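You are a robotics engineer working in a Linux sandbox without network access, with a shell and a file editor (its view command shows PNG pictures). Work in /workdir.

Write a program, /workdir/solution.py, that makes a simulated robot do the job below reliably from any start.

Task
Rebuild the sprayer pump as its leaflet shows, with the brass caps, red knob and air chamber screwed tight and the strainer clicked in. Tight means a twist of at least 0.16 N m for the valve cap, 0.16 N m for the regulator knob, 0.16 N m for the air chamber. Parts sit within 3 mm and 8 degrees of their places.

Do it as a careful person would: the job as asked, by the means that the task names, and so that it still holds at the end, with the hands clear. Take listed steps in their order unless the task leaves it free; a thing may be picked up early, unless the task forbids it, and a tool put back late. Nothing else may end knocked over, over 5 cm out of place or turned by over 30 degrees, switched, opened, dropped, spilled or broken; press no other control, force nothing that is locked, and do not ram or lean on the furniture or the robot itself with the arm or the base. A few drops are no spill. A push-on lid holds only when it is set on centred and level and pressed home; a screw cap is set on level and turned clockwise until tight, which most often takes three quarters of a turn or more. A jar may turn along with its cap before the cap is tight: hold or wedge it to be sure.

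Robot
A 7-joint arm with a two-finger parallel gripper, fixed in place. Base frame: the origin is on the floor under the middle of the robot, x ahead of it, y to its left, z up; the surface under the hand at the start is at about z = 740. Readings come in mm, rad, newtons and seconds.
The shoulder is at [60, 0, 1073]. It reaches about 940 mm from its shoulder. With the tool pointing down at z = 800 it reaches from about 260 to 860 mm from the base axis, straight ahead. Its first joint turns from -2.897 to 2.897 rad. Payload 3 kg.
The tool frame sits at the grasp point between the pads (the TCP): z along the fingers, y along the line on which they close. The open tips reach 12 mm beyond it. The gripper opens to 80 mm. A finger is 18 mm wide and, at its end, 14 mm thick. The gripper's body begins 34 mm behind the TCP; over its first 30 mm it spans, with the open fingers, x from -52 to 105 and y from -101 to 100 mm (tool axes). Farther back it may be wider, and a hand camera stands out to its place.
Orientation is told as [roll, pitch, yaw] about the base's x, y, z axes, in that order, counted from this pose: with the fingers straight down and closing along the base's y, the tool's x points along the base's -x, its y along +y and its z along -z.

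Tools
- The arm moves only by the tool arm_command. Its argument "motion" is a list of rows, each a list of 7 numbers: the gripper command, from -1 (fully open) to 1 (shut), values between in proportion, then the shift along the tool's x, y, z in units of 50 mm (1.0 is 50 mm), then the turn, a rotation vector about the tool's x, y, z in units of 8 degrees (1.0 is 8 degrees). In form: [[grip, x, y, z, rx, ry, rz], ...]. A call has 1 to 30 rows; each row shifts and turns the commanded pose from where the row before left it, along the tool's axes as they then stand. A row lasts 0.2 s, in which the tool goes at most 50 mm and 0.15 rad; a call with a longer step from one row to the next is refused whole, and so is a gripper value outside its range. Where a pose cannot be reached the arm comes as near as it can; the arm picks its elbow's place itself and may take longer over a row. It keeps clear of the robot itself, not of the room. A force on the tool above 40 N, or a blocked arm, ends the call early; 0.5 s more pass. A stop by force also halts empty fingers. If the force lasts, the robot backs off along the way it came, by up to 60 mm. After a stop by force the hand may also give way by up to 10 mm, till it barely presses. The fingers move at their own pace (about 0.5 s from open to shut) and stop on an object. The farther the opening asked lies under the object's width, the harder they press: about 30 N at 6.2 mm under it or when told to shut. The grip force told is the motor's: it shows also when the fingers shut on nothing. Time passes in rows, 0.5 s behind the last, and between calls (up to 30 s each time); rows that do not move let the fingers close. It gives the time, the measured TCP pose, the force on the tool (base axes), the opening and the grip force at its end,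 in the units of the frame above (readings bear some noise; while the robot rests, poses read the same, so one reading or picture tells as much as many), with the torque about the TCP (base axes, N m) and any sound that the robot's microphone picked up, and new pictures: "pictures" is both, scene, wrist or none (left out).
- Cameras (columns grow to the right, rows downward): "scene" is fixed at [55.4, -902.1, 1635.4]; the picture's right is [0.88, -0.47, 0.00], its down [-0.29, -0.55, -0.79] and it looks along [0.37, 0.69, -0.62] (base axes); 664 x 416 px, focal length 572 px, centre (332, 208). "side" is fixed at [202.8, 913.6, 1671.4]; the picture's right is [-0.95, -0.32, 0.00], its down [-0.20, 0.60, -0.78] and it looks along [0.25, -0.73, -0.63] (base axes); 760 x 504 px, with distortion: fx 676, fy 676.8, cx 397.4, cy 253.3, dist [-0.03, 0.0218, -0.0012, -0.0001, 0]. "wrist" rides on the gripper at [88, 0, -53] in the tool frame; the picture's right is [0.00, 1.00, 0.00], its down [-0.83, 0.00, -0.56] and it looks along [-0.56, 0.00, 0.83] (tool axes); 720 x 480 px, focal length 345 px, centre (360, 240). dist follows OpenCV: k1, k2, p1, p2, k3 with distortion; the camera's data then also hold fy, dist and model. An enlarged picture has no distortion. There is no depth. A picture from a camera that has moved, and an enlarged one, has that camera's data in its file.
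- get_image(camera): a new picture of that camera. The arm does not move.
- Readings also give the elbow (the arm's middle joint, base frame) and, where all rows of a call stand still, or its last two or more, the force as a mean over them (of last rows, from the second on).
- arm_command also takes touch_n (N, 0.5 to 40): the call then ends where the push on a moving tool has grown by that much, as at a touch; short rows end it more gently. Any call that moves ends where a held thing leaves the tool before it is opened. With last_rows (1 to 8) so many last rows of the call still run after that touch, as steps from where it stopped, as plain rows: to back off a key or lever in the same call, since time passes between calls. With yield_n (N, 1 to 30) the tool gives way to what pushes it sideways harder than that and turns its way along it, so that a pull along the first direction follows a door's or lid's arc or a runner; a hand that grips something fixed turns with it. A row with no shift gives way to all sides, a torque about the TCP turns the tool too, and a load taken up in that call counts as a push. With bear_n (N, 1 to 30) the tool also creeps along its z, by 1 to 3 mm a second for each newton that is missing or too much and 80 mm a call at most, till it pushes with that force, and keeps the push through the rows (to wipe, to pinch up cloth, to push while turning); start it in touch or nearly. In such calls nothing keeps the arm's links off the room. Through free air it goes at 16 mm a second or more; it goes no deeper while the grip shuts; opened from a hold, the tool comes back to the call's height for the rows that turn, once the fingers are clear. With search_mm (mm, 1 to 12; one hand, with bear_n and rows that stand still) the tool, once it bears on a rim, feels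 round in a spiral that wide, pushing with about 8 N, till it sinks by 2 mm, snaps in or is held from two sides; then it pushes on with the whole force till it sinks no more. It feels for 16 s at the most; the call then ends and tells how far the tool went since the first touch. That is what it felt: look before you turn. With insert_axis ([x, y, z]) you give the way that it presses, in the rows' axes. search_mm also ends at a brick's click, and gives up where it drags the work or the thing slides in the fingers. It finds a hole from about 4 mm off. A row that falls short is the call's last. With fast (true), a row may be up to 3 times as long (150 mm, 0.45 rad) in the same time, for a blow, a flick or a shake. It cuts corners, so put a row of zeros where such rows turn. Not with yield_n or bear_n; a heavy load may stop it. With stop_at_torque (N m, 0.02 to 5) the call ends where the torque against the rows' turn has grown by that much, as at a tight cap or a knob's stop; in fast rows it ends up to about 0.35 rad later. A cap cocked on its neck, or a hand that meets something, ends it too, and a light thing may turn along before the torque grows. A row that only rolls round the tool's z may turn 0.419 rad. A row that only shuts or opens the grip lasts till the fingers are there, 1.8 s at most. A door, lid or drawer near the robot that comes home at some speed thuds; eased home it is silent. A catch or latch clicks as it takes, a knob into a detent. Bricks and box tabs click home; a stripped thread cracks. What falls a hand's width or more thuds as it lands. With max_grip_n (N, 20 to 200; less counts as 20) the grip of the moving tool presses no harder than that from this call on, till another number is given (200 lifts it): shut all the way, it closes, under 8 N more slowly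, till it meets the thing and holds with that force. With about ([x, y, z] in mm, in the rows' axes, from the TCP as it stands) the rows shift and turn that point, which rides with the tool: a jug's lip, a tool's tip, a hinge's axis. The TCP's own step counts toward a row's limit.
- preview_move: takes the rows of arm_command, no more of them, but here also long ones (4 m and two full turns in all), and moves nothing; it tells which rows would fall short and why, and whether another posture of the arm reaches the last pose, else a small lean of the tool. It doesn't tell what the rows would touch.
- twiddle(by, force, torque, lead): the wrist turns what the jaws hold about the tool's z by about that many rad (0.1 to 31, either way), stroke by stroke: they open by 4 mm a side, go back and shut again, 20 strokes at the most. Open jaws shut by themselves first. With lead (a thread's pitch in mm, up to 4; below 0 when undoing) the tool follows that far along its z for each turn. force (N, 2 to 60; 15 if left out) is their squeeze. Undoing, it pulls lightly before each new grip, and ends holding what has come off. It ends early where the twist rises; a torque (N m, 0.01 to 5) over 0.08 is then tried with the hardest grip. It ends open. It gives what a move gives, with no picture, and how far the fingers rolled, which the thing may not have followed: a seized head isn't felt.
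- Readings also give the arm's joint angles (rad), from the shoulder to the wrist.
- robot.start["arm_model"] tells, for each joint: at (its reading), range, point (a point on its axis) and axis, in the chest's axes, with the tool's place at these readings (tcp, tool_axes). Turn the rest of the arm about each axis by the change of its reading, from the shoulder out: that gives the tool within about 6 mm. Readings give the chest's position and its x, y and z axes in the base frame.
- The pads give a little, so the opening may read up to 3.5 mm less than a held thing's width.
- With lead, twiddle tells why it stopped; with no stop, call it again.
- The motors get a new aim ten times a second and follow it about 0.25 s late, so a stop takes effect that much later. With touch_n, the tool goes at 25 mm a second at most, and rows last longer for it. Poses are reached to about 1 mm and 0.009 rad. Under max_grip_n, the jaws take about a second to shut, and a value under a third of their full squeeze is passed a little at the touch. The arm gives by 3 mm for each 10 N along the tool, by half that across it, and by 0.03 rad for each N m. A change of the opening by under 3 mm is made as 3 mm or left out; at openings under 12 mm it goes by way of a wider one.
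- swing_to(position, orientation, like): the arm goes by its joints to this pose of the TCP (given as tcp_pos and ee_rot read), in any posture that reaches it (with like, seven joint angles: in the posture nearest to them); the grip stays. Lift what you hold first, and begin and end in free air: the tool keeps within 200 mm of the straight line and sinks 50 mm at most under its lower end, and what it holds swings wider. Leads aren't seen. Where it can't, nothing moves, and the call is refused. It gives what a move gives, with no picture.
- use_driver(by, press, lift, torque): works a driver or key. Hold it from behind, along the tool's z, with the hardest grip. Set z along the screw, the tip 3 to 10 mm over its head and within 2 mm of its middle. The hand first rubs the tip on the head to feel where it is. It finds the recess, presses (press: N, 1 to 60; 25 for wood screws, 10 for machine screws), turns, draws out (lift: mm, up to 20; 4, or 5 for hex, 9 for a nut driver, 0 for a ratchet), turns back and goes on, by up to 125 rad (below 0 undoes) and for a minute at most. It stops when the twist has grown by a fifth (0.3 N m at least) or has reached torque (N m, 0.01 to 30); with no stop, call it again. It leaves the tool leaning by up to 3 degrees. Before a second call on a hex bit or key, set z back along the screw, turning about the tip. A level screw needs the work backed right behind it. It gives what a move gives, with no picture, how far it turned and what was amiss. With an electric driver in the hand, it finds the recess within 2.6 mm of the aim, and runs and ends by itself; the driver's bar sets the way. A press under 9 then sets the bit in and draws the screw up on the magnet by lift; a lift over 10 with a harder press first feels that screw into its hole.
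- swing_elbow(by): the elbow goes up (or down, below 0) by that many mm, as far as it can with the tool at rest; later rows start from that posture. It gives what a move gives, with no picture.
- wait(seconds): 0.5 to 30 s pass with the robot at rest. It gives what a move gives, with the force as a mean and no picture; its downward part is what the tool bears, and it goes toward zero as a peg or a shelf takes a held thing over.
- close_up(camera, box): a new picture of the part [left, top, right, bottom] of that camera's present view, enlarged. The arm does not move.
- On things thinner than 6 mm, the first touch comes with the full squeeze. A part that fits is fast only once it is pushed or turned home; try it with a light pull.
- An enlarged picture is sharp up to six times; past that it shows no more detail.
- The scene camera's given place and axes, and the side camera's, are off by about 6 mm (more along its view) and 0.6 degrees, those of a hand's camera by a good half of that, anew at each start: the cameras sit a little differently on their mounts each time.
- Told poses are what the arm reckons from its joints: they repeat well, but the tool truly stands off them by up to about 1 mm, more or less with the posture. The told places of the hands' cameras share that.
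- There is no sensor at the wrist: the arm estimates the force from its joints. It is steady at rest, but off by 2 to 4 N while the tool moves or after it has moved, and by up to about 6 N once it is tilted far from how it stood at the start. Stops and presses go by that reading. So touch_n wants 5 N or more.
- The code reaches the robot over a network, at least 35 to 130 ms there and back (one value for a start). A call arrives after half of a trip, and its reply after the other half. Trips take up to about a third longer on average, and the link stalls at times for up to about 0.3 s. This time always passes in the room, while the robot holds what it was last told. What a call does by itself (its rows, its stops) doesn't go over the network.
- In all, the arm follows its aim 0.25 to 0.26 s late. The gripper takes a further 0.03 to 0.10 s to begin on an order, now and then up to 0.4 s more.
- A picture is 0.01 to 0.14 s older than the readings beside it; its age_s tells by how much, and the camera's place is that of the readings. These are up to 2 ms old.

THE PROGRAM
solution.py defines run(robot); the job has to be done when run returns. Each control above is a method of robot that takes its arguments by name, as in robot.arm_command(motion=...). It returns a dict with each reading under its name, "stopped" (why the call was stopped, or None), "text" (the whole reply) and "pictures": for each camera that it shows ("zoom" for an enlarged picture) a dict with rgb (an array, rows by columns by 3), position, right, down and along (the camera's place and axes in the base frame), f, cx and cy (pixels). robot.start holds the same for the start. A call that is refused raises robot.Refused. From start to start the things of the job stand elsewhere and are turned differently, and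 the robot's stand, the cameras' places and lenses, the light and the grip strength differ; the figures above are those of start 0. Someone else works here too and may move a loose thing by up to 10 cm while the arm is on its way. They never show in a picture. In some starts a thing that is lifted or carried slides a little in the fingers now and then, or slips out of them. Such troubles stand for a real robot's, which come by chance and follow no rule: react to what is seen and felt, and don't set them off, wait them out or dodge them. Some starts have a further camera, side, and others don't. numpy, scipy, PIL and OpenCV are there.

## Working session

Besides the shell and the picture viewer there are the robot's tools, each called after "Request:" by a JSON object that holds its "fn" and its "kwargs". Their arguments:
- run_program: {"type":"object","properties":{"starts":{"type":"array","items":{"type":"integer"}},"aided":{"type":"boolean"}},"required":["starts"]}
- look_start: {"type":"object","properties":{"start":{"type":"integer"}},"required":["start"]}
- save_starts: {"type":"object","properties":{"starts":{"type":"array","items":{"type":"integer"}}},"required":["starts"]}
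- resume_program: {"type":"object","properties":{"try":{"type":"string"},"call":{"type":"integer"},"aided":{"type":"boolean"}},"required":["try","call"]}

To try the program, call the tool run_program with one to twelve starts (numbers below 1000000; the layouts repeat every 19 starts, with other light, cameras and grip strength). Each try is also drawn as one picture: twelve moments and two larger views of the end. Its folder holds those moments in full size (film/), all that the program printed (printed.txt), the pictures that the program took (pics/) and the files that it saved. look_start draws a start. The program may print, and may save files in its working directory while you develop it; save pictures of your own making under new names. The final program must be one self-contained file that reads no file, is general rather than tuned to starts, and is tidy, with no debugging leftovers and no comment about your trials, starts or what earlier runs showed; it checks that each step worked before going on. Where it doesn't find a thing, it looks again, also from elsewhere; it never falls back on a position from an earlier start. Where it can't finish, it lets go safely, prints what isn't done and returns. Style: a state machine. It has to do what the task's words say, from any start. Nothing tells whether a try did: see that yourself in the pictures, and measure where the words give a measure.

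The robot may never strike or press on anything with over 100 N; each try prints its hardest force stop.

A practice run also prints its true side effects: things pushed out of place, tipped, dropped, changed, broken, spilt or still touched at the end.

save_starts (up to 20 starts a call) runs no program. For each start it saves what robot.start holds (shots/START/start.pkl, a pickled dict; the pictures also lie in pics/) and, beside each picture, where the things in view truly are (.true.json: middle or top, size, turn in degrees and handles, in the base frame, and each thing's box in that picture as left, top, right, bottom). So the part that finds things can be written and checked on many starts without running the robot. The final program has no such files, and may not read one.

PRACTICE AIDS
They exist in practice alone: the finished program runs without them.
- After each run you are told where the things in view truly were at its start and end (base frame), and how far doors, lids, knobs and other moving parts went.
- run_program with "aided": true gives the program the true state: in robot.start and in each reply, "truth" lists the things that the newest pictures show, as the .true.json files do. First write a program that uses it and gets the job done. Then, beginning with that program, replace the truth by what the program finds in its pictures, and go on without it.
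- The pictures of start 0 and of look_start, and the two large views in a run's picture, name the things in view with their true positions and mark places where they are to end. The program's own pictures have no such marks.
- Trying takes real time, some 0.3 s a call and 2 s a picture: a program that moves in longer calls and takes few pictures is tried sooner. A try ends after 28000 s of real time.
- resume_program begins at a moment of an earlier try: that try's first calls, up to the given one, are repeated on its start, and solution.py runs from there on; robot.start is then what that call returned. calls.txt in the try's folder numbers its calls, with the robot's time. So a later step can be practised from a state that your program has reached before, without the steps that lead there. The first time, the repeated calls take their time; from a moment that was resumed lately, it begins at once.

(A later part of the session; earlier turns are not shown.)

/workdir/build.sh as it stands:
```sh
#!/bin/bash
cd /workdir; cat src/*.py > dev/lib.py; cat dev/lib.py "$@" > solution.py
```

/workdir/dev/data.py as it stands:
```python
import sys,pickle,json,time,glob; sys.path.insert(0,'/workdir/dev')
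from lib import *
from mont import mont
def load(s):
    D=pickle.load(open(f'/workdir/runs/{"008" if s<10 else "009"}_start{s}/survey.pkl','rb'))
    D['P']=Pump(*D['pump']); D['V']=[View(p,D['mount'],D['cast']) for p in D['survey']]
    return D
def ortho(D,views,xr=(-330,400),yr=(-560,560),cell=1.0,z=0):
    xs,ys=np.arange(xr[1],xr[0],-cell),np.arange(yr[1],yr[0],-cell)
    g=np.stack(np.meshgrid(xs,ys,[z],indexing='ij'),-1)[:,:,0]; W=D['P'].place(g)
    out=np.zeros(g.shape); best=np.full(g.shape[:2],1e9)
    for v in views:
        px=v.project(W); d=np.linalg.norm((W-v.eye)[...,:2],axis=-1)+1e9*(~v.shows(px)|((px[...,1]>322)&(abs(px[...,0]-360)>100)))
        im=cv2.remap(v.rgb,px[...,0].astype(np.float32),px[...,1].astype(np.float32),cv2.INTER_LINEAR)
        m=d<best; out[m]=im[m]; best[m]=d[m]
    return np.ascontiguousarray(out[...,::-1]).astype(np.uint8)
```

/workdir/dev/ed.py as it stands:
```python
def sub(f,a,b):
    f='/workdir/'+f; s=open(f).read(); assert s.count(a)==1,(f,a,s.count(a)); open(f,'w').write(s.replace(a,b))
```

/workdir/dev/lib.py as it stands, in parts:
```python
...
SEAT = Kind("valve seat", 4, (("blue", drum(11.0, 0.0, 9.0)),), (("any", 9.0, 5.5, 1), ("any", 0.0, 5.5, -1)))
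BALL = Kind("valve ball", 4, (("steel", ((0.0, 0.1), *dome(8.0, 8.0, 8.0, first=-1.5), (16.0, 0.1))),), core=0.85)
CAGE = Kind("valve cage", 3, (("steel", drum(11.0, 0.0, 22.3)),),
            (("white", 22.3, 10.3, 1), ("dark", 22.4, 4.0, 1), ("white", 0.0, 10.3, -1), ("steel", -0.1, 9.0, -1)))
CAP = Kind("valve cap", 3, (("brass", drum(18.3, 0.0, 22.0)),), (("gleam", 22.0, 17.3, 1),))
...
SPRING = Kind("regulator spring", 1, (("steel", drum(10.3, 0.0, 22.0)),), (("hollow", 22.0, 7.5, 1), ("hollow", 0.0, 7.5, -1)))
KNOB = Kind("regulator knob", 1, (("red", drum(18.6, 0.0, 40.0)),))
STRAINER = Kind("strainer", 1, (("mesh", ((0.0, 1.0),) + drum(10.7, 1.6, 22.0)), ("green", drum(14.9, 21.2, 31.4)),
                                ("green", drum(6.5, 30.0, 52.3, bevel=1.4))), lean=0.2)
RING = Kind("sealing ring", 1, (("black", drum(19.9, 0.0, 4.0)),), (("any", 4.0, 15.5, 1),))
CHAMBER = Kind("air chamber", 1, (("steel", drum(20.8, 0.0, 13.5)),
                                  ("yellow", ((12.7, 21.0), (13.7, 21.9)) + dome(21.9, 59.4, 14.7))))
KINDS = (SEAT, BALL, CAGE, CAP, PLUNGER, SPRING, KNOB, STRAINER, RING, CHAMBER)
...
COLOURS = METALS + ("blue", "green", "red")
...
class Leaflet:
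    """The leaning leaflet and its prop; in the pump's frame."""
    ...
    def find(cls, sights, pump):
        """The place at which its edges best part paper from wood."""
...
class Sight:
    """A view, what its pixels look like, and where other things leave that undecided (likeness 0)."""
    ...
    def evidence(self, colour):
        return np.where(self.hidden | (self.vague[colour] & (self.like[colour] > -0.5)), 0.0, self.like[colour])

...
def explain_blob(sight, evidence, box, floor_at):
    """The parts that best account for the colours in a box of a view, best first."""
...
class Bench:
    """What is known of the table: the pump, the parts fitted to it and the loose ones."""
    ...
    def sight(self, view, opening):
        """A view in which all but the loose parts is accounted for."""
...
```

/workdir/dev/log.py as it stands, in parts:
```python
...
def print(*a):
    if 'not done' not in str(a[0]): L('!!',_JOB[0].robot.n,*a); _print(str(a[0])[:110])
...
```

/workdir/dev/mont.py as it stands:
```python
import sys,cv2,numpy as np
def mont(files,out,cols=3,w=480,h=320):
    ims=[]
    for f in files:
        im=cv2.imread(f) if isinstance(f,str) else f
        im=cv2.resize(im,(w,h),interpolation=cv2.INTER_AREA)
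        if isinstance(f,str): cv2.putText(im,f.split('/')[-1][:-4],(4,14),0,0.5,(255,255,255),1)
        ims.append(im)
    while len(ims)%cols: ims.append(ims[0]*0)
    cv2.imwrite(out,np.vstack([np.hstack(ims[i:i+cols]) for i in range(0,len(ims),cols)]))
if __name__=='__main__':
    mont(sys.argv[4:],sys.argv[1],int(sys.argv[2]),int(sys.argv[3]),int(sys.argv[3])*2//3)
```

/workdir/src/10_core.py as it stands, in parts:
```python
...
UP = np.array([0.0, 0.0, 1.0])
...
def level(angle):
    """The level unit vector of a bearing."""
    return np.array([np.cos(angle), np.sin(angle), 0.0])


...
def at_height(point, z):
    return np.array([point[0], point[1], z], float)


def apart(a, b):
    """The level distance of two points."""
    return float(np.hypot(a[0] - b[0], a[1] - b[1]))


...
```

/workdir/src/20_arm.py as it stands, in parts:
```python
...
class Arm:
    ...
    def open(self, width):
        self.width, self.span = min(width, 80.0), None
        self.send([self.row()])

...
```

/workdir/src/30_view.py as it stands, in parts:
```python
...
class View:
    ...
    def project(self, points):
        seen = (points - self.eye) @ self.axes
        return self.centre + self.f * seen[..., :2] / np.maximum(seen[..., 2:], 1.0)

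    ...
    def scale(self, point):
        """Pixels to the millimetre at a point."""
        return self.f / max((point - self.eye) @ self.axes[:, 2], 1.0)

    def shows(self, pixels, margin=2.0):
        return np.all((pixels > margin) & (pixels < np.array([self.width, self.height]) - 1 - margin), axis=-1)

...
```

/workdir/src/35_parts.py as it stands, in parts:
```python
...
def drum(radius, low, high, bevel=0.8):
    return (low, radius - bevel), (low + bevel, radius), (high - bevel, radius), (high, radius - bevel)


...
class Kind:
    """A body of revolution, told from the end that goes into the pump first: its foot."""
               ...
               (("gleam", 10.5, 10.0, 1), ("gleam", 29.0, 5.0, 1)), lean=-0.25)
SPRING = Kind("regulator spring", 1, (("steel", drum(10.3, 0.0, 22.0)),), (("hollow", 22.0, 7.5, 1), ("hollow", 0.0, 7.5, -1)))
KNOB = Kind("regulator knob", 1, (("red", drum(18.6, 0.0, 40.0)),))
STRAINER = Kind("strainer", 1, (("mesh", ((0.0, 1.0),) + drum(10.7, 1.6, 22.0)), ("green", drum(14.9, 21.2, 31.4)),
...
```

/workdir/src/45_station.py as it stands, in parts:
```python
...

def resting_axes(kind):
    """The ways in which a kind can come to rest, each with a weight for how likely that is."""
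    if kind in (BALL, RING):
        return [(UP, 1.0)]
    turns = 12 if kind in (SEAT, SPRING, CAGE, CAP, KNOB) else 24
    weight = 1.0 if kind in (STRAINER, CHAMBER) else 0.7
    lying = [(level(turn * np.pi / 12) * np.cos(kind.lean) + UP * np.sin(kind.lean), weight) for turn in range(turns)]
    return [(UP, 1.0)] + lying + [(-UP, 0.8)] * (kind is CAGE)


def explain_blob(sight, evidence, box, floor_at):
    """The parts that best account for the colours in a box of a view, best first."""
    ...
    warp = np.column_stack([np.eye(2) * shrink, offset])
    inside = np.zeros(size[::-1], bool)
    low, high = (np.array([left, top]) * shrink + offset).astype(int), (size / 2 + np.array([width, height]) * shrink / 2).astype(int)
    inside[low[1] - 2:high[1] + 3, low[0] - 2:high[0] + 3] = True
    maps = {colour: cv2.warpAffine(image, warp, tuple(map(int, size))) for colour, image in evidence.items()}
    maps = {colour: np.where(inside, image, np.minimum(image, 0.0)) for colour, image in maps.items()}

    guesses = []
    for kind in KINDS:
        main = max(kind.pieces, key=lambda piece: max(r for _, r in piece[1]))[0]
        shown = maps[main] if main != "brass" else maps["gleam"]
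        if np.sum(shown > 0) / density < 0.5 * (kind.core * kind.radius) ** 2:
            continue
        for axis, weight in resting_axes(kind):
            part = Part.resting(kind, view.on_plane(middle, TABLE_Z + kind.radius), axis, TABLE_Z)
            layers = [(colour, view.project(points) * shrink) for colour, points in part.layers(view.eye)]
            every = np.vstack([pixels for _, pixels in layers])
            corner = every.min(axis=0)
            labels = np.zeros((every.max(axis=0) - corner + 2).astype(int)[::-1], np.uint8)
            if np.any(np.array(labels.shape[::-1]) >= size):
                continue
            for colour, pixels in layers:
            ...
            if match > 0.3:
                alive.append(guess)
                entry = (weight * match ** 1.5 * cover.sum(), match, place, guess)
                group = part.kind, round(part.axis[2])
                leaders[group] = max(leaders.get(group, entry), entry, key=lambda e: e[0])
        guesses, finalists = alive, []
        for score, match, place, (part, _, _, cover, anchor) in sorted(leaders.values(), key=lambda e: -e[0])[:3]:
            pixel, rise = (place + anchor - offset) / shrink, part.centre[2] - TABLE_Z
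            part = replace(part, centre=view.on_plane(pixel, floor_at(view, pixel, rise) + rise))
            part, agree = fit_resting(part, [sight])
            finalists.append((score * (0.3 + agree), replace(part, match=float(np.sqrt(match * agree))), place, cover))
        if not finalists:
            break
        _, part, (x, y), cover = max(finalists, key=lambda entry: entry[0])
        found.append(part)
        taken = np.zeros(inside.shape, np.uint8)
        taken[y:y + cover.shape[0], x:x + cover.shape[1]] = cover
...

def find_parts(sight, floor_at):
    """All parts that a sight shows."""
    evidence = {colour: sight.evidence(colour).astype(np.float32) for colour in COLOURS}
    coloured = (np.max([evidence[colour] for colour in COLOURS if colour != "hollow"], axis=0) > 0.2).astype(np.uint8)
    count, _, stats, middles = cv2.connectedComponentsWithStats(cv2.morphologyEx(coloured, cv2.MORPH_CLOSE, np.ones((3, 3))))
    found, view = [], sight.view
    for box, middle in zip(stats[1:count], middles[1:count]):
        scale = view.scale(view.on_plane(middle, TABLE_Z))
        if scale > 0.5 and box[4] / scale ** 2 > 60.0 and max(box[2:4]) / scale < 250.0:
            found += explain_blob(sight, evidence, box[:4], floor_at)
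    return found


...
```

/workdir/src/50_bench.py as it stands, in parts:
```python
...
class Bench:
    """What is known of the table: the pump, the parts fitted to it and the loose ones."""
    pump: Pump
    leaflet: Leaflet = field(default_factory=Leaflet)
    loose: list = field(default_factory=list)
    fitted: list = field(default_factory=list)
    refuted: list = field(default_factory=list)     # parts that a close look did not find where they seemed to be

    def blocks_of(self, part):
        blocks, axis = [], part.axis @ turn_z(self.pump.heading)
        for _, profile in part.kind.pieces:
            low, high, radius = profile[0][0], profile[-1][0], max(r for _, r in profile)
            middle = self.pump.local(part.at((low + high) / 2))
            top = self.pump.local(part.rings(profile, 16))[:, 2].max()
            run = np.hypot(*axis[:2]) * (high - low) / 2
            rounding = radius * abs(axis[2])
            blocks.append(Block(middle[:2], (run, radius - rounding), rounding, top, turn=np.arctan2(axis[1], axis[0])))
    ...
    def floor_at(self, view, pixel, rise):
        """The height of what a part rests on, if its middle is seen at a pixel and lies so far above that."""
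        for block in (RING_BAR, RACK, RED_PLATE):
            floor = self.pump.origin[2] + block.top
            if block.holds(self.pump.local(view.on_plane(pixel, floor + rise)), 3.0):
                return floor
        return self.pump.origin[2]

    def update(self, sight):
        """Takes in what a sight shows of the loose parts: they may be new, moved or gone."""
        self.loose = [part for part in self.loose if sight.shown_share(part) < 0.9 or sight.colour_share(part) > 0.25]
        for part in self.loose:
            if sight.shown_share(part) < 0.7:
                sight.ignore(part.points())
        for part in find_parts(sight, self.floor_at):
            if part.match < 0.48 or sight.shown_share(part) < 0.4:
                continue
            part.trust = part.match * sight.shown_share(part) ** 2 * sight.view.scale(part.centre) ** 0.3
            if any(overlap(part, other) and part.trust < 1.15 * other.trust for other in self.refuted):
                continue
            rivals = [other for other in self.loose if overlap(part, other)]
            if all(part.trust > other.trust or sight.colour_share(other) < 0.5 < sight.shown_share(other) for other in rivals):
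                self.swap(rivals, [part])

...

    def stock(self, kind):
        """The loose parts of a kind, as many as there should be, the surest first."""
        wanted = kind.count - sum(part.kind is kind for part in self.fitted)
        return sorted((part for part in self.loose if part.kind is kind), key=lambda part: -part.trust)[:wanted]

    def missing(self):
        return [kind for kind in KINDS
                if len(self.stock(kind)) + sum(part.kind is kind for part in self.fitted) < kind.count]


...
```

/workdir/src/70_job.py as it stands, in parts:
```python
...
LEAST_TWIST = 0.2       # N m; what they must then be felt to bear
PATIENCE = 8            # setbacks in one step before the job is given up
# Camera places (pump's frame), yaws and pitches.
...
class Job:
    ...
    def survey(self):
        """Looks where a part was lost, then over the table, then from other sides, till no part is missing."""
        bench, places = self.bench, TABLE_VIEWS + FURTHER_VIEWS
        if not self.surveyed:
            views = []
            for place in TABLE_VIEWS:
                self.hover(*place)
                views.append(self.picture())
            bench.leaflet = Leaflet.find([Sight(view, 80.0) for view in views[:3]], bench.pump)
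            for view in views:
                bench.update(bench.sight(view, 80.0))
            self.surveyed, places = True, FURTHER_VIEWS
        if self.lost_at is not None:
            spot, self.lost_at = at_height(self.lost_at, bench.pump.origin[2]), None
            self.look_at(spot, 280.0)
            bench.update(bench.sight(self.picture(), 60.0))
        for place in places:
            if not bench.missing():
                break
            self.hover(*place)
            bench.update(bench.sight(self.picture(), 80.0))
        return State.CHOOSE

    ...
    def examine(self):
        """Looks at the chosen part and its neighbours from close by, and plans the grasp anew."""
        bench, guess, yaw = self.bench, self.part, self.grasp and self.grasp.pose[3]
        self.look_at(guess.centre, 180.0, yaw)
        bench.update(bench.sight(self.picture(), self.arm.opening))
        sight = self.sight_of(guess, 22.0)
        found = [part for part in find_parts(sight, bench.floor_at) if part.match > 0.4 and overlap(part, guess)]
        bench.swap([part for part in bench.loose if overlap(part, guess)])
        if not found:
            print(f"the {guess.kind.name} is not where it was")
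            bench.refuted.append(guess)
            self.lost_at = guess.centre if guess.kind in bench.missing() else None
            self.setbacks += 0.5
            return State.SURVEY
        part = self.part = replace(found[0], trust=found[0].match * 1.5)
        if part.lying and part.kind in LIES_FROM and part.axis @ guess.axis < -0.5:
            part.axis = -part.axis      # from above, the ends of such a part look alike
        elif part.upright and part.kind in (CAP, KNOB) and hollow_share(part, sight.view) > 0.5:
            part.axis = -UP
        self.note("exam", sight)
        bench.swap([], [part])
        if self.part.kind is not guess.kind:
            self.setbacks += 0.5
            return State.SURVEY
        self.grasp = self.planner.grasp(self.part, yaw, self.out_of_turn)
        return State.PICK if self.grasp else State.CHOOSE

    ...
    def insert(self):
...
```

```bash
cd /workdir && sed -n 290,560p src/70_job.py; cat dev/log.py
```

```text
    def come_over(self):
        """Brings the open fingers just over the part."""
        grasp = self.grasp
        clear = self.bench.terrain(4.0).shortfall(placed(hand_points(grasp.opening), grasp.pose))
        above = max(clear, self.part.points()[:, 2].max() - grasp.pose[2] + TIP + 6.0)
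        self.travel(raised(grasp.pose, above), grasp.opening)

    def straddle(self):
        """Lowers them round it. For the flat ring they go on till they touch what it lies on."""
        arm = self.arm
        if arm.lower(self.grasp.pose[2] + 2.0, 9.0, 5.0):
            raise Trouble("the fingers have met something")
        arm.rise(-2.0, rest=1)
        arm.settle(self.grasp.pose[:3], 0.4)
        if self.part.kind is RING:
            arm.land(self.part.bottom + lowest_tip(arm.aim[4]) - 1.5, 6.0)
            arm.ease_off()

    def lift(self):
        arm, part = self.arm, self.part
        if not arm.close(self.grasp.span):
            raise Trouble(f"the fingers hold no {part.kind.name}")
        self.held = in_hand(part, arm.pos, arm.axes)
        if abs(self.held.centre[1]) < RING_WALL / 2:
            self.held.centre[1] = 0.0           # the fingers have centred it
        self.bench.swap([part])
        arm.rise(12.0, step=6.0)

    def put_down(self):
        arm = self.arm
        pose = self.planner.put_down(self.held, self.grasp.purpose, arm.aim)
        self.travel(raised(pose, 10.0))
        self.note("down")
        arm.lower(pose[2] - 0.5, 6.0, 1.5)
        part = self.planner.come_to_rest(self.carried(), self.grasp.purpose)
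        self.release(self.grasp.opening + 2.0)
        self.bench.swap([], [part])
        self.setbacks += 0.5
        return State.CHOOSE

    def insert(self):
        arm, bench, (kind, port) = self.arm, self.bench, self.todo[0]
        rim, reach = bench.pump.rim(port), self.held.at(0.0)[2]
        entry = max([rim[2]] + [part.at(part.kind.height)[2] for part in bench.fitted if apart(part.centre, rim) < 10.0])
        foot = bench.pump.origin[2] + SET_ON.get(kind, HOME[kind])
        if kind in DROPPED:
            foot = max(foot, rim[2] + TIP - reach)
        opening = 16.0 if kind is RING else max(self.grasp.span + 6.0, 2.0 * NECK_RADIUS + 5.0 if kind in DROPPED else 0.0)
        pose = self.planner.stance(self.held, at_height(rim, foot), opening, arm.aim[3])
        self.travel(raised(pose, entry - foot + 13.0), rest=1)
        self.note("over")
        if kind in (SEAT, RING):
            pose[:3] -= self.shift_in_hand()
        pose, arm.heard, self.at_port = self.spoil(pose), "", True
        if not arm.lower(pose[2] + entry - foot + 2.0, 9.0, 4.0):
            arm.follow(make_pose(at_height(pose, arm.aim[2]), pose[3]), rest=1)
            arm.settle(raised(pose, entry - foot + 1.5)[:3], 0.25)
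        high = arm.land(pose[2] - 2.0) - pose[2]
        self.note(f"in high {high:.1f}")
        if high > SEATED and kind is not RING:
            arm.feel_for_hole(8.0, 5.0)
            high = arm.land(pose[2] - 2.0) - pose[2]
            self.note(f"felt high {high:.1f} off {(arm.pos - pose[:3])[:2].round(1)}")
            if high > SEATED:
                raise Trouble(f"the {kind.name} does not go in")
        if kind is STRAINER:
            return State.PRESS
        arm.ease_off()
        if kind in SCREWED:
            return State.SCREW
        self.release(opening)
        return State.CHECK

    def shift_in_hand(self):
        """By how much the ring has shifted in the fingers. A seat that has shifted would jam, so it is taken anew."""
        part = self.carried()
        seen, agree = fit_outline(part, [self.sight_of(part, 8.0)], np.eye(3)[:2], spread=2.5)
        shift = seen.centre - part.centre
        self.note(f"shift {(shift @ self.arm.axes)[:2].round(1)} {agree:.2f}")
        if part.kind is RING:
            return shift * (agree > 0.35)
        if (agree < 0.6 or np.linalg.norm(shift) > 1.8) and self.setbacks < 3:
            raise Trouble("the seat has slid in the fingers")
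        return np.zeros(3)

    def screw(self):
        arm, part = self.arm, self.carried()
        self.held, arm.span, tight = None, None, False
        for _ in range(3):
            stopped = arm.twiddle(by=31.0, force=20.0, torque=TWIST, lead=LEAD)
            self.note("twiddle")
            if stopped:
                tight = arm.feel_twist(LEAST_TWIST)
                self.note(f"tight {tight}")
                arm.open(self.grasp.span + 8.0)
                if tight or "torque asked for" not in stopped:
                    break
        arm.open(self.grasp.span + 8.0)
        arm.rise(part.at(part.kind.height)[2] + TIP + 10.0 - arm.pos[2])
        arm.aim[4] = 0.0
        arm.anchor()
        self.fast = tight
        return State.CHECK

    def press(self):
        arm, start = self.arm, self.arm.aim.copy()
        while "snap" not in arm.heard and arm.force[2] < 31.0 and arm.aim[2] > start[2] - 20.0:
            arm.rise(-1.5, rest=2)
        self.note(f"pressed {arm.heard}")
        arm.ease_off()
        self.fast = "snap" in arm.heard
        if not self.fast:
            raise Trouble("the strainer has not clicked")
        self.release(self.grasp.span + 6.0)
        return State.CHECK

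    def check(self):
        part = self.fitted_part()
        high = self.look_into_port(part) if part.kind in MARKS else self.feel_for_top(part)
        if abs(high) < 2.3 and (self.fast or part.kind not in (*SCREWED, STRAINER)):
            self.bench.fitted.append(part)
            self.todo.pop(0)
            self.setbacks, self.at_port, self.fast, self.planner.thorough = 0, False, False, False
            return State.CHOOSE
        self.setbacks += 1
        if high <= -2.3:
            print(f"the {part.kind.name} is not at its port")
            self.lost_at, self.at_port = part.centre, False
            return State.SURVEY
        print(f"the {part.kind.name} is not home")
        self.part = replace(part, centre=part.centre + UP * high)
        return State.NUDGE if part.kind in MARKS else State.TAKE_OFF

    def look_into_port(self, part):
        """By how much a sunken part seems too high: 0 if it is home, far below that if it is not there."""
        for turn in (0.0, 1.2):
            rim = self.over_port(120.0, self.arm.aim[3] - np.copysign(turn, self.arm.aim[3] - bearing(part.centre)), 60.0)
            view = self.check_view = self.zoom(part.points(), 22.0)
            shares = mark_shares(part, rim, view)
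            self.note(f"check {np.round(shares, 2)} {port_share(part, rim, view):.2f}")
            if min(shares) > 0.7:
                return 0.0
        return rim[2] - part.bottom if part.kind is not BALL and port_share(part, rim, view) > 0.08 else -np.inf

    def feel_for_top(self, part):
        """By how much the top of a part that stands out of its port is too high."""
        arm, top = self.arm, part.at(part.kind.height)
        rim = self.bench.pump.rim(self.todo[0][1])
        if apart(arm.pos, top) > 10.0 or abs(arm.aim[4]) > 0.1:
            self.over_port(top[2] - rim[2] + 25.0, bearing(top), arm.opening)
        arm.width = 0.0
        arm.follow(make_pose(at_height(top, arm.aim[2]), arm.aim[3]), rest=3)
        high = arm.land(top[2] + TIP - 5.0, 6.0) - TIP - top[2]
        self.note(f"touch {high:.1f}")
        arm.rise(15.0)
        arm.anchor()
        return high

    def nudge(self):
        """Centres the ring between the fingers, from two sides, or presses a seat in with them shut."""
        arm, heading = self.arm, self.bench.pump.heading
        if self.part.kind is RING:
            for yaw in (heading - np.pi / 4, heading + np.pi / 4):
                rim = self.over_port(12.0, yaw, 54.0)
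                arm.land(rim[2] + TIP - 7.0)
                arm.open(2.0 * RING.radius - 1.0)
                arm.open(50.0)
                arm.rise(20.0)
        else:
            rim = self.over_port(16.0, heading + 0.8 * (self.setbacks % 3.0 - 1.0), 0.0)
            arm.land(rim[2] + TIP - 1.0, 14.0)
            self.note("poked")
            arm.rise(rim[2] + TIP + 15.0 - arm.aim[2], step=5.0)
            arm.anchor()
        return State.CHECK

    def take_off(self):
        """Takes a part that is not home off its port again."""
        arm, part = self.arm, self.part
        self.bench.swap([], [part])
        self.grasp = self.planner.grasp(part)
        if self.grasp is None:
            return State.LEAVE
        self.grasp.purpose = Purpose.SHIFT
        self.come_over()
        self.straddle()
        if part.kind in SCREWED:
            for _ in range(2):
                if arm.twiddle(by=-31.0, force=30.0, lead=-LEAD):
                    break
            part.centre[2] += arm.pos[2] - self.grasp.pose[2]
        self.lift()
        self.at_port = False
        arm.rise(25.0)
        arm.aim[4] = 0.0
        arm.anchor()
        return State.PUT_DOWN

    # ---- setbacks and the end

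    def recover(self):
        arm = self.arm
        if not self.calibrated:
            return State.FIND_PUMP
        if self.held is not None and arm.holding():
            arm.rise(25.0)
            arm.anchor()
            self.at_port = False
            self.grasp.purpose = Purpose.SHIFT if self.grasp.purpose is Purpose.FIT else self.grasp.purpose
            return State.PUT_DOWN
        if self.held is not None:
            self.lost_at, self.held = arm.pos, None
            self.at_port = self.at_port or (not self.out_of_turn and apart(arm.pos, self.fitted_part().centre) < 45.0)
        arm.open(max(arm.opening + 6.0, 36.0 if self.at_port else 25.0))
        arm.rise(max(self.bench.pump.origin[2] + 130.0 - arm.pos[2], 10.0), step=15.0)
        arm.anchor(self.kinematics.solve(arm.aim))
        return State.CHECK if self.at_port else State.SURVEY

    def leave(self):
        arm = self.arm
        if arm.holding():
            arm.lower(TABLE_Z + TIP, 6.0, 3.0)
        arm.open(arm.opening + 12.0)
        arm.rise(max(TABLE_Z + 200.0 - arm.pos[2], 10.0), step=20.0)
        return State.END

    def note(self, *what):
        pass

    def spoil(self, pose):
        return pose


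def has_moved(part, sight):
    """Whether a sight shows that a part is no longer where it was measured."""
    if sight.shown_share(part) < 0.4:
        return False
    seen, agree = fit_resting(part, [sight])
    shifted = apart(seen.centre, part.centre) > 2.5 or seen.axis @ part.axis < 0.99
    return sight.colour_share(part) < 0.45 or (agree > 0.5 and shifted)


def hollow_share(part, view):
    """How much of the edge of its threaded hole a standing cap or knob shows on top: none, unless it is upside down."""
    light = np.log(cv2.GaussianBlur(view.rgb, (0, 0), 1.0).sum(axis=2) + 24.0)
    rings = [sample(light, view.project(part.rings([(part.kind.height, radius)], 36))) for radius in np.arange(12.0, 17.1, 0.25)]
    return float(np.mean(np.max(np.subtract(rings[4:], rings[:-4]), axis=0) > 0.07))


def mark_shares(part, rim, view):
    """For each mark of a part that is home, how much of it a view shows, of what the port's neck leaves to be seen."""
    like, shares = likeness(view), []
    for colour, least, height, radius, wanted in MARKS[part.kind]:
        pixels = view.project(part.rings([(height, radius)], 48))
        crossing = np.linalg.norm(view.on_plane(pixels, rim[2]) - rim, axis=1)
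        seen = crossing > min(NECK_RADIUS + 0.5, radius - 1.0) if part.kind is RING else crossing < BORE_RADIUS - 2.5
        shares.append(float(np.mean((sample(like[colour], pixels[seen]) > least) == wanted)))
    return shares


def port_share(part, rim, view):
    """The share of a port's mouth, or for the ring of its surroundings, that has a part's colour."""
    radii = np.arange(12.0, 22.0) if part.kind is RING else np.arange(1.0, 11.0)
    pixels = view.project(rim + np.vstack([circle(32) * radius for radius in radii]))
    return float(np.mean(sample(likeness(view)[part.kind.pieces[0][0]], pixels) > 0.5))


def run(robot):
    Job(robot).run()

# ---- dev hooks
import pickle, traceback, zlib
_LOG=open('log.txt','w'); _TR=open('trace.txt','w'); _REC=[]
def L(*a): _LOG.write(' '.join(str(x) for x in a).replace(', ',',')+'\n'); _LOG.flush()
_print=print
def print(*a):
    if 'not done' not in str(a[0]): L('!!',_JOB[0].robot.n,*a); _print(str(a[0])[:110])
def R(x,n=1): return np.round(np.asarray(x,float),n).tolist()
KNOWN=('text','pictures','truth','stopped','joint angles','joints allow a turn about the tool\'s z of','elbow','chest position','chest axes','time_s','tcp_pos','ee_rot','wrist_force','ft_torque','opening','gripper_force','mean force','stops so far','strokes')
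class Spy:
    def __init__(s,r): s.r=r; s.start=r.start; s.Refused=r.Refused; s.n=0; s.truth=[]
    def __getattr__(s,name):
        def call(**k):
            rep=getattr(s.r,name)(**k); s.n+=1
            if rep.get('pictures'): s.truth=rep.get('truth') or []
            if 'tcp_pos' in rep:
                _TR.write(f"{s.n} {rep['time_s']} {name} {[a for a in k if a!='motion']} {rep['tcp_pos']} {rep['ee_rot']} o{rep['opening']} g{rep['gripper_force']} F{rep['wrist_force']} T{rep['ft_torque']} j{R(rep['joint angles'],2)}\n".replace(', ',',')); _TR.flush()
                ex={a:b for a,b in rep.items() if a not in KNOWN and not a.startswith('stopped in')}
                st=rep.get('stopped'); st=None if st and 'as much as was asked' in st else st
                if st or ex: L(f'  #{s.n} {name}',str(st)[:110],str(ex)[:260])
            return rep
        return call
def _near(job,kind,c):
    T=[t for t in job.robot.truth if t['name']==kind.name]
    t=min(T,key=lambda t:np.linalg.norm(np.array(t['centre'])-c)) if T else None
    return t if t and np.linalg.norm(np.array(t['centre'])-c)<40 else None
def _keep(self,what,p,v,t=None,**more):
    arm=self.arm; _REC.append(dict(what=what,n=self.robot.n,kind=p.kind.name,pic=v.picture,mount=self.mount,cast=self.cast,pos=arm.pos,axes=arm.axes,opening=arm.opening,centre=p.centre,axis=p.axis,truth=t,**more))
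def _note(self,what,sight=None):
    arm=self.arm; s=f'{what} z{arm.pos[2]:.1f} o{arm.opening} F{R(arm.force,0)}'
    if what=='pre':
        p=self.part; q,ag=fit_resting(p,[sight]); t=_near(self,q.kind,q.centre)
        s=f'pre {self.grasp.purpose.name} at{R(p.centre,0)} m{p.match:.2f} y{self.grasp.pose[3]-bearing(arm.pos):.1f} p{self.grasp.pose[4]:.1f} fit{R((q.centre-p.centre)[:2])} {ag:.2f} sh{sight.shown_share(p):.2f} co{sight.colour_share(p):.2f} truth{t and R(np.array(t["centre"])-p.centre)}'
        _keep(self,what,p,sight.view,t)
    if what=='exam':
        p=self.part; t=_near(self,p.kind,p.centre); _keep(self,what,p,sight.view,t)
        if p.upright and not (t and t['tilt']>20): return
        s=f'exam axis{R(p.axis)} m{p.match:.2f} truth{t and (R(np.array(t["centre"])-p.centre),t["tilt"])}'
    if what in ('over','down'):
        p=self.carried(); S=self.sight_of(p,8.0); t=_near(self,p.kind,p.centre)
        q,ag=fit_outline(p,[S],arm.axes.T[[0,2]],spread=1.0)
        s=f'{what} o{arm.opening} fit{R(((q.centre-p.centre)@arm.axes)[[0,2]])} {ag:.2f} sh{S.shown_share(p):.2f} co{S.colour_share(p):.2f} truth{t and (R((np.array(t["centre"])-p.centre)@arm.axes),t["tilt"])}'
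        _keep(self,what,p,S.view,t)
    if what.startswith('check'):
        p=self.fitted_part(); t=_near(self,p.kind,p.centre); s=f'{what} truth{t and (R(np.array(t["centre"])-p.centre),t["tilt"])}'
        _keep(self,'check',p,self.check_view,t)
    if what.startswith('tight'): s+=f' twist {arm.twist:.2f}'
    L(f'{arm.reply["time_s"]:.0f}s #{self.robot.n}',(self.part.kind.name.split()[-1] if self.part else ''),s)
Job.note=_note
_JOB=[None]
def setup(job): pass
def run(robot):
    job=_JOB[0]=Job(Spy(robot)); job.seed=zlib.crc32(np.asarray(robot.start['pictures']['wrist']['rgb']).tobytes()); setup(job)
    try: job.run()
    except Exception: L(traceback.format_exc()); _print(traceback.format_exc()[-400:])
    L('END',len(job.todo))
    pickle.dump(dict(rec=_REC,pump=job.bench and (job.bench.pump.origin,job.bench.pump.heading),leaflet=job.bench and (job.bench.leaflet.foot,job.bench.leaflet.turn)),open('rec.pkl','wb'))
```

```bash
cd /workdir && cat dev/t20.py; echo ----; cat dev/t12.py; echo ----; cat dev/t13.py; echo ---; cat dev/rp.py; ls runs | tail -30; ls -la runs/026_start3 runs/008_start0; nproc; free -g
```

```text
from rp import *
ims=[]; cases=[]
for name in ('026_start3','026_start5','026_start6','026_start4','020_start15','017_start9','017_start12','017_start8','017_start7','017_start10'):
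    R=Run(name)
    pre=[r for r in R.D['rec'] if r['what']=='pre']; hs=[]
    for f in R.files:
        if 'zoom' not in f: continue
        j=json.load(open(f[:-4]+'.json'))
        for r in pre:
            c=r['centre']
            if apart(j['position'],c)<100 and 170<j['position'][2]-c[2]<290:
                v=R.view(f)
                if np.linalg.norm(v.project(c)-(360,240))<60:
                    cases.append((name,f,r['kind'],c))
                    if r['kind'].split()[-1] not in ('cap','cage','spring'): break
                    S=R.bench.sight(v,60.0); F=[p for p in find_parts(S,R.bench.floor_at) if apart(p.centre,c)<10]
                    if F and F[0].kind is CAP: hs.append(round(hollow_share(F[0],v),2))
                    if F and F[0].kind is SPRING:
                        im=draw(bgr(v),v,F[0]); cv2.putText(im,f"{name[-2:]} {F[0].match:.2f}",(220,130),0,0.8,(255,255,255),2); e=cv2.cvtColor((S.like['steel']*127+128).astype(np.uint8),8)
                        ims+= [im[100:380,220:500],e[100:380,220:500]]
                    break
    print(name,hs)
pickle.dump(cases,open('cases.pkl','wb'))
mont(ims,'/workdir/dev/m.png',6,220,220)
----
from data import *
import sys
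for s in map(int,sys.argv[1:]) if len(sys.argv)>1 else range(19):
    D=load(s); B=Bench(D['P']); B.leaflet=Leaflet.find([Sight(v,80) for v in D['V'][1:4]],D['P'])
    for v in D['V']: B.update(B.sight(v,80))
    T={}
    for f in glob.glob(f'/workdir/shots/{s}/**/*.true.json',recursive=True):
        for t in json.load(open(f))['things']: T[(t['name'],tuple(t['centre']))]=t
    stock=[p for k in KINDS for p in B.stock(k)]
    errs=[min([apart(p.centre,c) for p in stock if p.kind.name==n]+[99]) for n,c in T]
    print(s,np.round(B.leaflet.foot[:2],1),round(B.leaflet.turn,3),'miss',[k.name for k in B.missing()],'err',np.round(sorted(errs)[-2:],1),'extra',[(p.kind.name,B.pump.local(p.centre)[:2].round().tolist(),round(p.trust,2)) for p in B.loose if p not in stock],'low',round(min(p.trust for p in stock),2),[p.kind.name for p in stock if p.lying and p.kind not in(STRAINER,CHAMBER)])
----
import sys,pickle,time; sys.path.insert(0,'/workdir/dev')
from lib import *
import lib
class U(pickle.Unpickler):
    pass
def load(s):
    B0,start=pickle.load(open(f'/workdir/dev/bench{s}.pkl','rb')); K={k.name:k for k in KINDS}
    B=Bench(B0.pump); B.leaflet=B0.leaflet; B.loose=[replace(p,kind=K[p.kind.name]) for p in B0.loose]; B.loose=[p for k in KINDS for p in B.stock(k)]
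    return B,Kinematics(start)
def show(B,PL,p,g):
    n=p.kind.name.split()[-1]
    if g is None: return f'{n}:NONE@{B.pump.local(p.centre).round()[:2]}r{apart(p.centre,(60,0)):.0f}'
    m=max([m for m in MARGINS if B.terrain(m,[p]).shortfall(placed(hand_points(round(g.opening)),g.pose))<=0]+[0])
    return f'{n}:{g.purpose.name[:2]}{"E" if g.span==p.kind.height and p.lying else ""} r{apart(p.centre,(60,0)):.0f} {g.pose[3]-bearing(p.centre):.1f}/{g.pose[4]:.1f} m{m}'
if __name__=='__main__':
  for s in map(int,sys.argv[1:]):
    B,K=load(s); PL=Planner(K,B); out=[]; t0=time.time(); done=[]
    for kind,port in STEPS:
        opts=[(PL.grasp(p),p) for p in B.stock(kind)]; ok=[o for o in opts if o[0]]
        if not ok:
            g,p=opts[0]; bl=PL.blockers(p); out.append(show(B,PL,p,g)+' bl '+str([show(B,PL,b,PL.grasp(b,shift_only=True)) for b in bl]))
        else:
            g,p=max(ok,key=lambda o:(o[0].purpose is Purpose.FIT,o[0].merit)); t=show(B,PL,p,g)
            if g.purpose is not Purpose.FIT:
                B.loose.remove(p); held=in_hand(p,g.pose[:3],tool_axes(*g.pose[3:]))
                try: PL.put_down(held,g.purpose,raised(g.pose,20))
                except Trouble: t+=' NOROOM'
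            if 'NOROOM' in t or t.endswith('m1.0') or 'E r' in t or g.pose[4]>0.75 and g.purpose is Purpose.SHIFT: out.append(t)
        if p in B.loose: B.loose.remove(p)
        B.fitted.append(Part.resting(kind,B.pump.rim(port),UP,B.pump.origin[2]+HOME[kind]))
    print(s,f'{time.time()-t0:.0f}s',' | '.join(out),flush=True)
---
"""helpers: pictures of a run"""
import sys,pickle,json,glob,cv2,numpy as np; sys.path.insert(0,'/workdir/dev')
from lib import *
from mont import mont
class Run:
    def __init__(s,name):
        s.d=f'/workdir/runs/{name}'; s.D=pickle.load(open(s.d+'/rec.pkl','rb')); r=s.D['rec'][0]
        s.mount,s.cast=r['mount'],r['cast']; s.bench=Bench(Pump(*s.D['pump']),Leaflet(*s.D['leaflet']))
        s.files=sorted(glob.glob(s.d+'/pics/*.png'),key=lambda f:int(f.split('/')[-1].split('_')[0]))
    def view(s,f):
        j=json.load(open(f[:-4]+'.json')); j={k:np.array(v) if isinstance(v,list) else v for k,v in j.items()}
        j['rgb']=cv2.imread(f)[...,::-1]; return View(j,s.mount,s.cast)
def draw(im,v,p,c=(0,255,0)):
    for pts,_,_ in p.outline(v):
        for x in v.project(pts): cv2.circle(im,tuple(int(a) for a in x),1,c,-1)
    return im
def bgr(v): return np.ascontiguousarray(v.rgb[...,::-1]).astype(np.uint8)
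017_start13
017_start2
017_start3
017_start4
017_start5
017_start6
017_start7
017_start8
017_start9
018_start0
018_start1
018_start2
018_start6
019_start5
020_start15
020_start2
020_start3
020_start4
020_start5
020_start6
021_start2
022_start11
023_start13
024_start11
025_start13
026_start3
026_start4
026_start5
026_start6
027_start6
runs/008_start0:
total 11632
drwxr-xr-x  2 agent agent     4096 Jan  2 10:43 .
drwxr-xr-x 73 agent agent     4096 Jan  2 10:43 ..
-rw-r--r--  1 agent agent      465 Jan  1  1970 calls.txt
-rw-r--r--  1 agent agent  1495413 Jan  1  1970 film.png
-rw-r--r--  1 agent agent       65 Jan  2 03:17 printed.txt
-rw-r--r--  1 agent agent    18314 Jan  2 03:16 solution.py
-rw-r--r--  1 agent agent 10374419 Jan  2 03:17 survey.pkl

runs/026_start3:
total 1804
drwxr-xr-x  2 agent agent    4096 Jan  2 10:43 .
drwxr-xr-x 73 agent agent    4096 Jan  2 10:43 ..
-rw-r--r--  1 agent agent   19058 Jan  1  1970 calls.txt
-rw-r--r--  1 agent agent 1591607 Jan  1  1970 film.png
-rw-r--r--  1 agent agent    9623 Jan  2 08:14 log.txt
-rw-r--r--  1 agent agent      37 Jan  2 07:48 printed.txt
-rw-r--r--  1 agent agent   99498 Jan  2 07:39 solution.py
-rw-r--r--  1 agent agent  105036 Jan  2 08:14 trace.txt
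2
               total        used        free      shared  buff/cache   available
Mem:               3           0           3           0           0           3
Swap:              0           0           0
```

```bash
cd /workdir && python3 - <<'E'
import sys; sys.path.insert(0,'dev')
from ed import sub
sub('src/35_parts.py','''SPRING = Kind("regulator spring", 1, (("steel", drum(10.3, 0.0, 22.0)),), (("hollow", 22.0, 7.5, 1), ("hollow", 0.0, 7.5, -1)))''','''SPRING = Kind("regulator spring", 1, (("steel", drum(10.3, 0.0, 22.0)),),
              (("hollow", 22.0, 7.5, 1), ("hollow", 0.0, 7.5, -1)), core=0.94)''')
sub('src/70_job.py','PATIENCE = 8            #','PATIENCE = 12           #')
E
./build.sh dev/log.py; cd dev; (timeout 550 python3 t12.py 0 1 2 3 4 5 6 7 8 9 > /tmp/a.txt 2>&1 & timeout 550 python3 t12.py 10 11 12 13 14 15 16 17 18 > /tmp/b.txt 2>&1; wait); cat /tmp/a.txt /tmp/b.txt | cut -c1-220
```

```text
0 [161.3  -4.3] -0.019 miss ['regulator spring'] err [99 99] extra [('valve cage', [-255.0, 104.0], np.float64(0.69))] low 0.7 []
1 [164.    0.7] 0.003 miss [] err [3.6 4. ] extra [('valve ball', [88.0, -245.0], np.float64(0.15))] low 0.72 []
2 [160.7 -15. ] -0.003 miss [] err [2.1 2.2] extra [] low 0.77 []
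3 [164.   -0.7] 0.006 miss [] err [2.1 2.4] extra [] low 0.7 []
4 [164.    0.7] -0.003 miss [] err [2.  2.1] extra [] low 0.72 []
5 [164.7  -0.7] -0.003 miss ['regulator spring'] err [99 99] extra [('valve cage', [140.0, 389.0], np.float64(0.74))] low 0.76 []
6 [164.   -0.7] 0.005 miss [] err [2.9 3. ] extra [] low 0.21 []
7 [164.   -0.7] -0.002 miss [] err [2.5 3.3] extra [] low 0.78 []
8 [164.   -0.7] -0.002 miss [] err [2.8 2.8] extra [] low 0.62 []
9 [142.  -93.7] -0.008 miss [] err [1.9 2. ] extra [] low 0.72 []
10 [126.7  15. ] -0.016 miss [] err [1.7 2.4] extra [] low 0.61 []
11 [164.7   1.3] -0.005 miss [] err [1.6 1.9] extra [] low 0.76 []
12 [164.   -0.7] 0.0 miss [] err [1.  1.4] extra [] low 0.72 []
13 [163.3 -27.7] -0.021 miss [] err [3.6 3.7] extra [] low 0.69 []
14 [157.3   0.7] 0.008 miss [] err [2.7 3.2] extra [] low 0.72 []
15 [164.   -0.7] 0.0 miss ['regulator spring'] err [99 99] extra [('valve cage', [-257.0, 197.0], np.float64(0.64))] low 0.31 []
16 [164.   -1.3] 0.0 miss [] err [1.7 2.7] extra [] low 0.77 []
17 [163.3  -0.7] 0.0 miss [] err [1.6 1.7] extra [] low 0.67 ['valve cage', 'valve cage']
18 [156.7  16.3] 0.024 miss [] err [2.5 2.6] extra [] low 0.6 []
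```

```bash
cd /workdir/dev && cat > t21.py <<'E'
from data import *
import sys, lib
for s in map(int,sys.argv[1:]):
    D=load(s); B=Bench(D['P']); B.leaflet=Leaflet.find([Sight(v,80) for v in D['V'][1:4]],D['P'])
    T={}
    for f in glob.glob(f'/workdir/shots/{s}/**/*.true.json',recursive=True):
        for t in json.load(open(f))['things']: T[(t['name'],tuple(t['centre']))]=t
    c=[np.array(c) for n,c in T if n==SPRING.name][0]
    for core in (1.0,0.97,0.94):
        object.__setattr__(SPRING,'core',core); out=[]
        for v in D['V']:
            if not v.shows(v.project(c),10): continue
            S=B.sight(v,80)
            ev={k:S.evidence(k).astype(np.float32) for k in COLOURS}
            px=v.project(c); r=int(18*v.scale(c))
            F=explain_blob(S,ev,(int(px[0]-r),int(px[1]-r),2*r,2*r),B.floor_at)
            out+=[f'{p.kind.name.split()[-1]}{p.axis[2]:.0f}:{p.match:.2f}@{v.scale(c):.1f}' for p in F if apart(p.centre,c)<10]
        print(s,core,out)
E
timeout 500 python3 t21.py 0 5 15 1 2 3 6 18
```

```text
0 1.0 ['spring1:0.88@1.1', 'spring1:0.79@1.1', 'spring1:0.89@0.8']
0 0.97 ['spring1:0.88@1.1', 'spring1:0.82@1.1', 'spring1:0.87@0.8']
0 0.94 ['spring1:0.78@1.1', 'spring1:0.78@1.1', 'cage-1:0.88@0.8']
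5 1.0 ['spring1:0.92@0.9', 'spring1:0.89@0.9']
5 0.97 ['spring1:0.93@0.9', 'spring1:0.91@0.9']
5 0.94 ['spring1:0.78@0.9', 'cage-1:0.86@0.9']
15 1.0 ['spring1:0.83@1.2', 'spring1:0.93@0.8', 'spring1:0.91@0.8']
15 0.97 ['spring1:0.86@1.2', 'cage-1:0.89@0.8', 'spring1:0.87@0.8']
15 0.94 ['spring1:0.79@1.2', 'cage-1:0.89@0.8', 'cage-1:0.87@0.8']
1 1.0 ['spring1:0.82@1.0', 'spring1:0.83@1.0']
1 0.97 ['spring1:0.84@1.0', 'spring1:0.84@1.0']
1 0.94 ['spring1:0.82@1.0', 'spring1:0.85@1.0']
2 1.0 ['spring1:0.80@1.2', 'spring1:0.83@0.8', 'spring1:0.86@0.8']
2 0.97 ['spring1:0.86@1.2', 'spring1:0.87@0.8', 'spring1:0.89@0.8']
2 0.94 ['spring1:0.90@1.2', 'spring1:0.87@0.8', 'spring1:0.90@0.8']
3 1.0 ['spring1:0.89@0.9', 'spring1:0.89@0.9']
3 0.97 ['spring1:0.92@0.9', 'spring1:0.93@0.9']
3 0.94 ['spring1:0.92@0.9', 'spring1:0.94@0.9']
6 1.0 ['spring1:0.90@0.8', 'spring1:0.85@1.1', 'spring1:0.85@1.1', 'spring1:0.90@0.8']
6 0.97 ['spring1:0.94@0.8', 'spring1:0.89@1.1', 'spring1:0.87@1.1', 'spring1:0.91@0.8']
6 0.94 ['spring1:0.96@0.8', 'spring1:0.91@1.1', 'spring1:0.86@1.1', 'spring1:0.94@0.8']
18 1.0 ['spring1:0.90@0.9', 'spring1:0.90@0.9']
18 0.97 ['spring1:0.81@0.9', 'spring1:0.87@0.9']
18 0.94 ['spring1:0.80@0.9', 'spring1:0.80@0.9']
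```

```bash
cd /workdir && python3 - <<'E'
import sys; sys.path.insert(0,'dev')
from ed import sub
sub('src/45_station.py','''def resting_axes(kind):
    """The ways in which a kind can come to rest, each with a weight for how likely that is."""
    if kind in (BALL, RING):
        return [(UP, 1.0)]
    turns = 12 if kind in (SEAT, SPRING, CAGE, CAP, KNOB) else 24
    weight = 1.0 if kind in (STRAINER, CHAMBER) else 0.7
    lying = [(level(turn * np.pi / 12) * np.cos(kind.lean) + UP * np.sin(kind.lean), weight) for turn in range(turns)]
    return [(UP, 1.0)] + lying + [(-UP, 0.8)] * (kind is CAGE)


def explain_blob(sight, evidence, box, floor_at):''','''def resting_axes(kind, upset):
    """The ways in which a kind can rest, each with a weight for how likely that is; upset if one has had a fall."""
    if kind in (BALL, RING):
        return [(UP, 1.0)]
    turns = np.arange(12 if kind in (SEAT, SPRING, CAGE, CAP, KNOB) else 24) * np.pi / 12
    weight = 1.0 if kind in (STRAINER, CHAMBER) else 0.7
    lying = [(level(turn) * np.cos(kind.lean) + UP * np.sin(kind.lean), weight) for turn in turns]
    return [(UP, 1.0)] + lying + [(-UP, 0.8)] * (upset and kind is CAGE)


def explain_blob(sight, evidence, box, bench):''')
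sub('src/45_station.py','''    for kind in KINDS:
        main =''','''    for kind in bench.unfitted():
        main =''')
sub('src/45_station.py','in resting_axes(kind):','in resting_axes(kind, kind in bench.upset):')
sub('src/45_station.py','floor_at(view, pixel, rise) + rise))','bench.floor_at(view, pixel, rise) + rise))')
sub('src/45_station.py','def find_parts(sight, floor_at):\n    """All parts that a sight shows."""','def find_parts(sight, bench):\n    """All loose parts that a sight shows."""')
sub('src/45_station.py','explain_blob(sight, evidence, box[:4], floor_at)','explain_blob(sight, evidence, box[:4], bench)')
sub('src/50_bench.py','find_parts(sight, self.floor_at)','find_parts(sight, self)')
sub('src/50_bench.py','''where they seemed to be
''','''where they seemed to be
    upset: set = field(default_factory=set)         # kinds of which a part has been out of the hand's control
''')
sub('src/50_bench.py','''    def stock(self, kind):
        """The loose parts of a kind, as many as there should be, the surest first."""
        wanted = kind.count - sum(part.kind is kind for part in self.fitted)
        return sorted((part for part in self.loose if part.kind is kind), key=lambda part: -part.trust)[:wanted]

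    def missing(self):
        return [kind for kind in KINDS
                if len(self.stock(kind)) + sum(part.kind is kind for part in self.fitted) < kind.count]
''','''    def left(self, kind):
        return kind.count - sum(part.kind is kind for part in self.fitted)

    def unfitted(self):
        return [kind for kind in KINDS if self.left(kind)]

    def stock(self, kind):
        """The loose parts of a kind, as many as there should be, the surest first."""
        parts = [part for part in self.loose if part.kind is kind]
        return sorted(parts, key=lambda part: -part.trust)[:self.left(kind)]

    def missing(self):
        return [kind for kind in KINDS if len(self.stock(kind)) < self.left(kind)]
''')
sub('src/70_job.py','find_parts(sight, bench.floor_at)','find_parts(sight, bench)')
sub('src/70_job.py','''        if self.lost_at is not None:
            spot, self.lost_at = at_height(self.lost_at, bench.pump.origin[2]), None
''','''        if self.lost_at is not None:
            spot, self.lost_at = at_height(self.lost_at, bench.pump.origin[2]), None
            bench.upset.add(self.part.kind)
''')
E
grep -n "floor_at" src/*.py; ./build.sh dev/log.py; cd dev; sed -i 's/B.floor_at/B/' t21.py; (timeout 550 python3 t12.py 0 1 2 3 4 5 6 7 8 9 > /tmp/a.txt 2>&1 & timeout 550 python3 t12.py 10 11 12 13 14 15 16 17 18 > /tmp/b.txt 2>&1; wait); cat /tmp/a.txt /tmp/b.txt | cut -c1-220
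```

```text
src/45_station.py:248:            part = replace(part, centre=view.on_plane(pixel, bench.floor_at(view, pixel, rise) + rise))
src/50_bench.py:76:    def floor_at(self, view, pixel, rise):
0 [161.3  -4.3] -0.019 miss [] err [1.5 1.5] extra [] low 0.69 []
1 [164.    0.7] 0.003 miss [] err [3.6 4. ] extra [('valve ball', [88.0, -245.0], np.float64(0.15))] low 0.72 []
2 [160.7 -15. ] -0.003 miss [] err [2.1 2.2] extra [] low 0.77 []
3 [164.   -0.7] 0.006 miss [] err [2.1 2.4] extra [] low 0.7 []
4 [164.    0.7] -0.003 miss [] err [2.  2.1] extra [] low 0.72 []
5 [164.7  -0.7] -0.003 miss [] err [2.  2.4] extra [] low 0.74 []
6 [164.   -0.7] 0.005 miss [] err [2.9 3. ] extra [] low 0.21 []
7 [164.   -0.7] -0.002 miss [] err [2.5 3.3] extra [] low 0.78 []
8 [164.   -0.7] -0.002 miss [] err [2.8 2.8] extra [] low 0.62 []
9 [142.  -93.7] -0.008 miss [] err [1.9 2. ] extra [] low 0.72 []
10 [126.7  15. ] -0.016 miss [] err [1.7 2.4] extra [] low 0.61 []
11 [164.7   1.3] -0.005 miss [] err [1.6 1.9] extra [] low 0.76 []
12 [164.   -0.7] 0.0 miss [] err [1.  1.4] extra [] low 0.72 []
13 [163.3 -27.7] -0.021 miss [] err [3.6 3.7] extra [] low 0.69 []
14 [157.3   0.7] 0.008 miss [] err [2.7 3.2] extra [] low 0.72 []
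15 [164.   -0.7] 0.0 miss [] err [2.3 2.4] extra [] low 0.31 []
16 [164.   -1.3] 0.0 miss [] err [1.7 2.7] extra [] low 0.77 []
17 [163.3  -0.7] 0.0 miss [] err [1.6 1.7] extra [] low 0.67 ['valve cage', 'valve cage']
18 [156.7  16.3] 0.024 miss [] err [2.5 2.6] extra [] low 0.6 []
```

```bash
cd /workdir/dev && (timeout 500 python3 t13.py 3 4 5 > /tmp/a.txt 2>&1 & timeout 500 python3 t13.py 6 15 > /tmp/b.txt 2>&1; wait); cat /tmp/a.txt /tmp/b.txt | cut -c1-300
```

```text
3 6s seat:FI r686 -0.1/0.0 m1.0 | ball:FI r775 -0.6/0.0 m1.0 | cap:NONE@[ 195. -248.]r856 bl []
4 4s ball:FI r728 1.5/0.0 m1.0 | chamber:SHE r882 2.7/0.7 m7.0
5 4s chamber:SHE r893 3.2/0.8 m7.0
6 8s ball:NONE@[158.  51.]r763 bl ['spring:SH r719 0.1/0.0 m7.0']
15 6s ball:NONE@[157.  12.]r763 bl ['chamber:SHE r721 0.1/0.0 m7.0'] | chamber:SHE r721 0.1/0.1 m7.0
```

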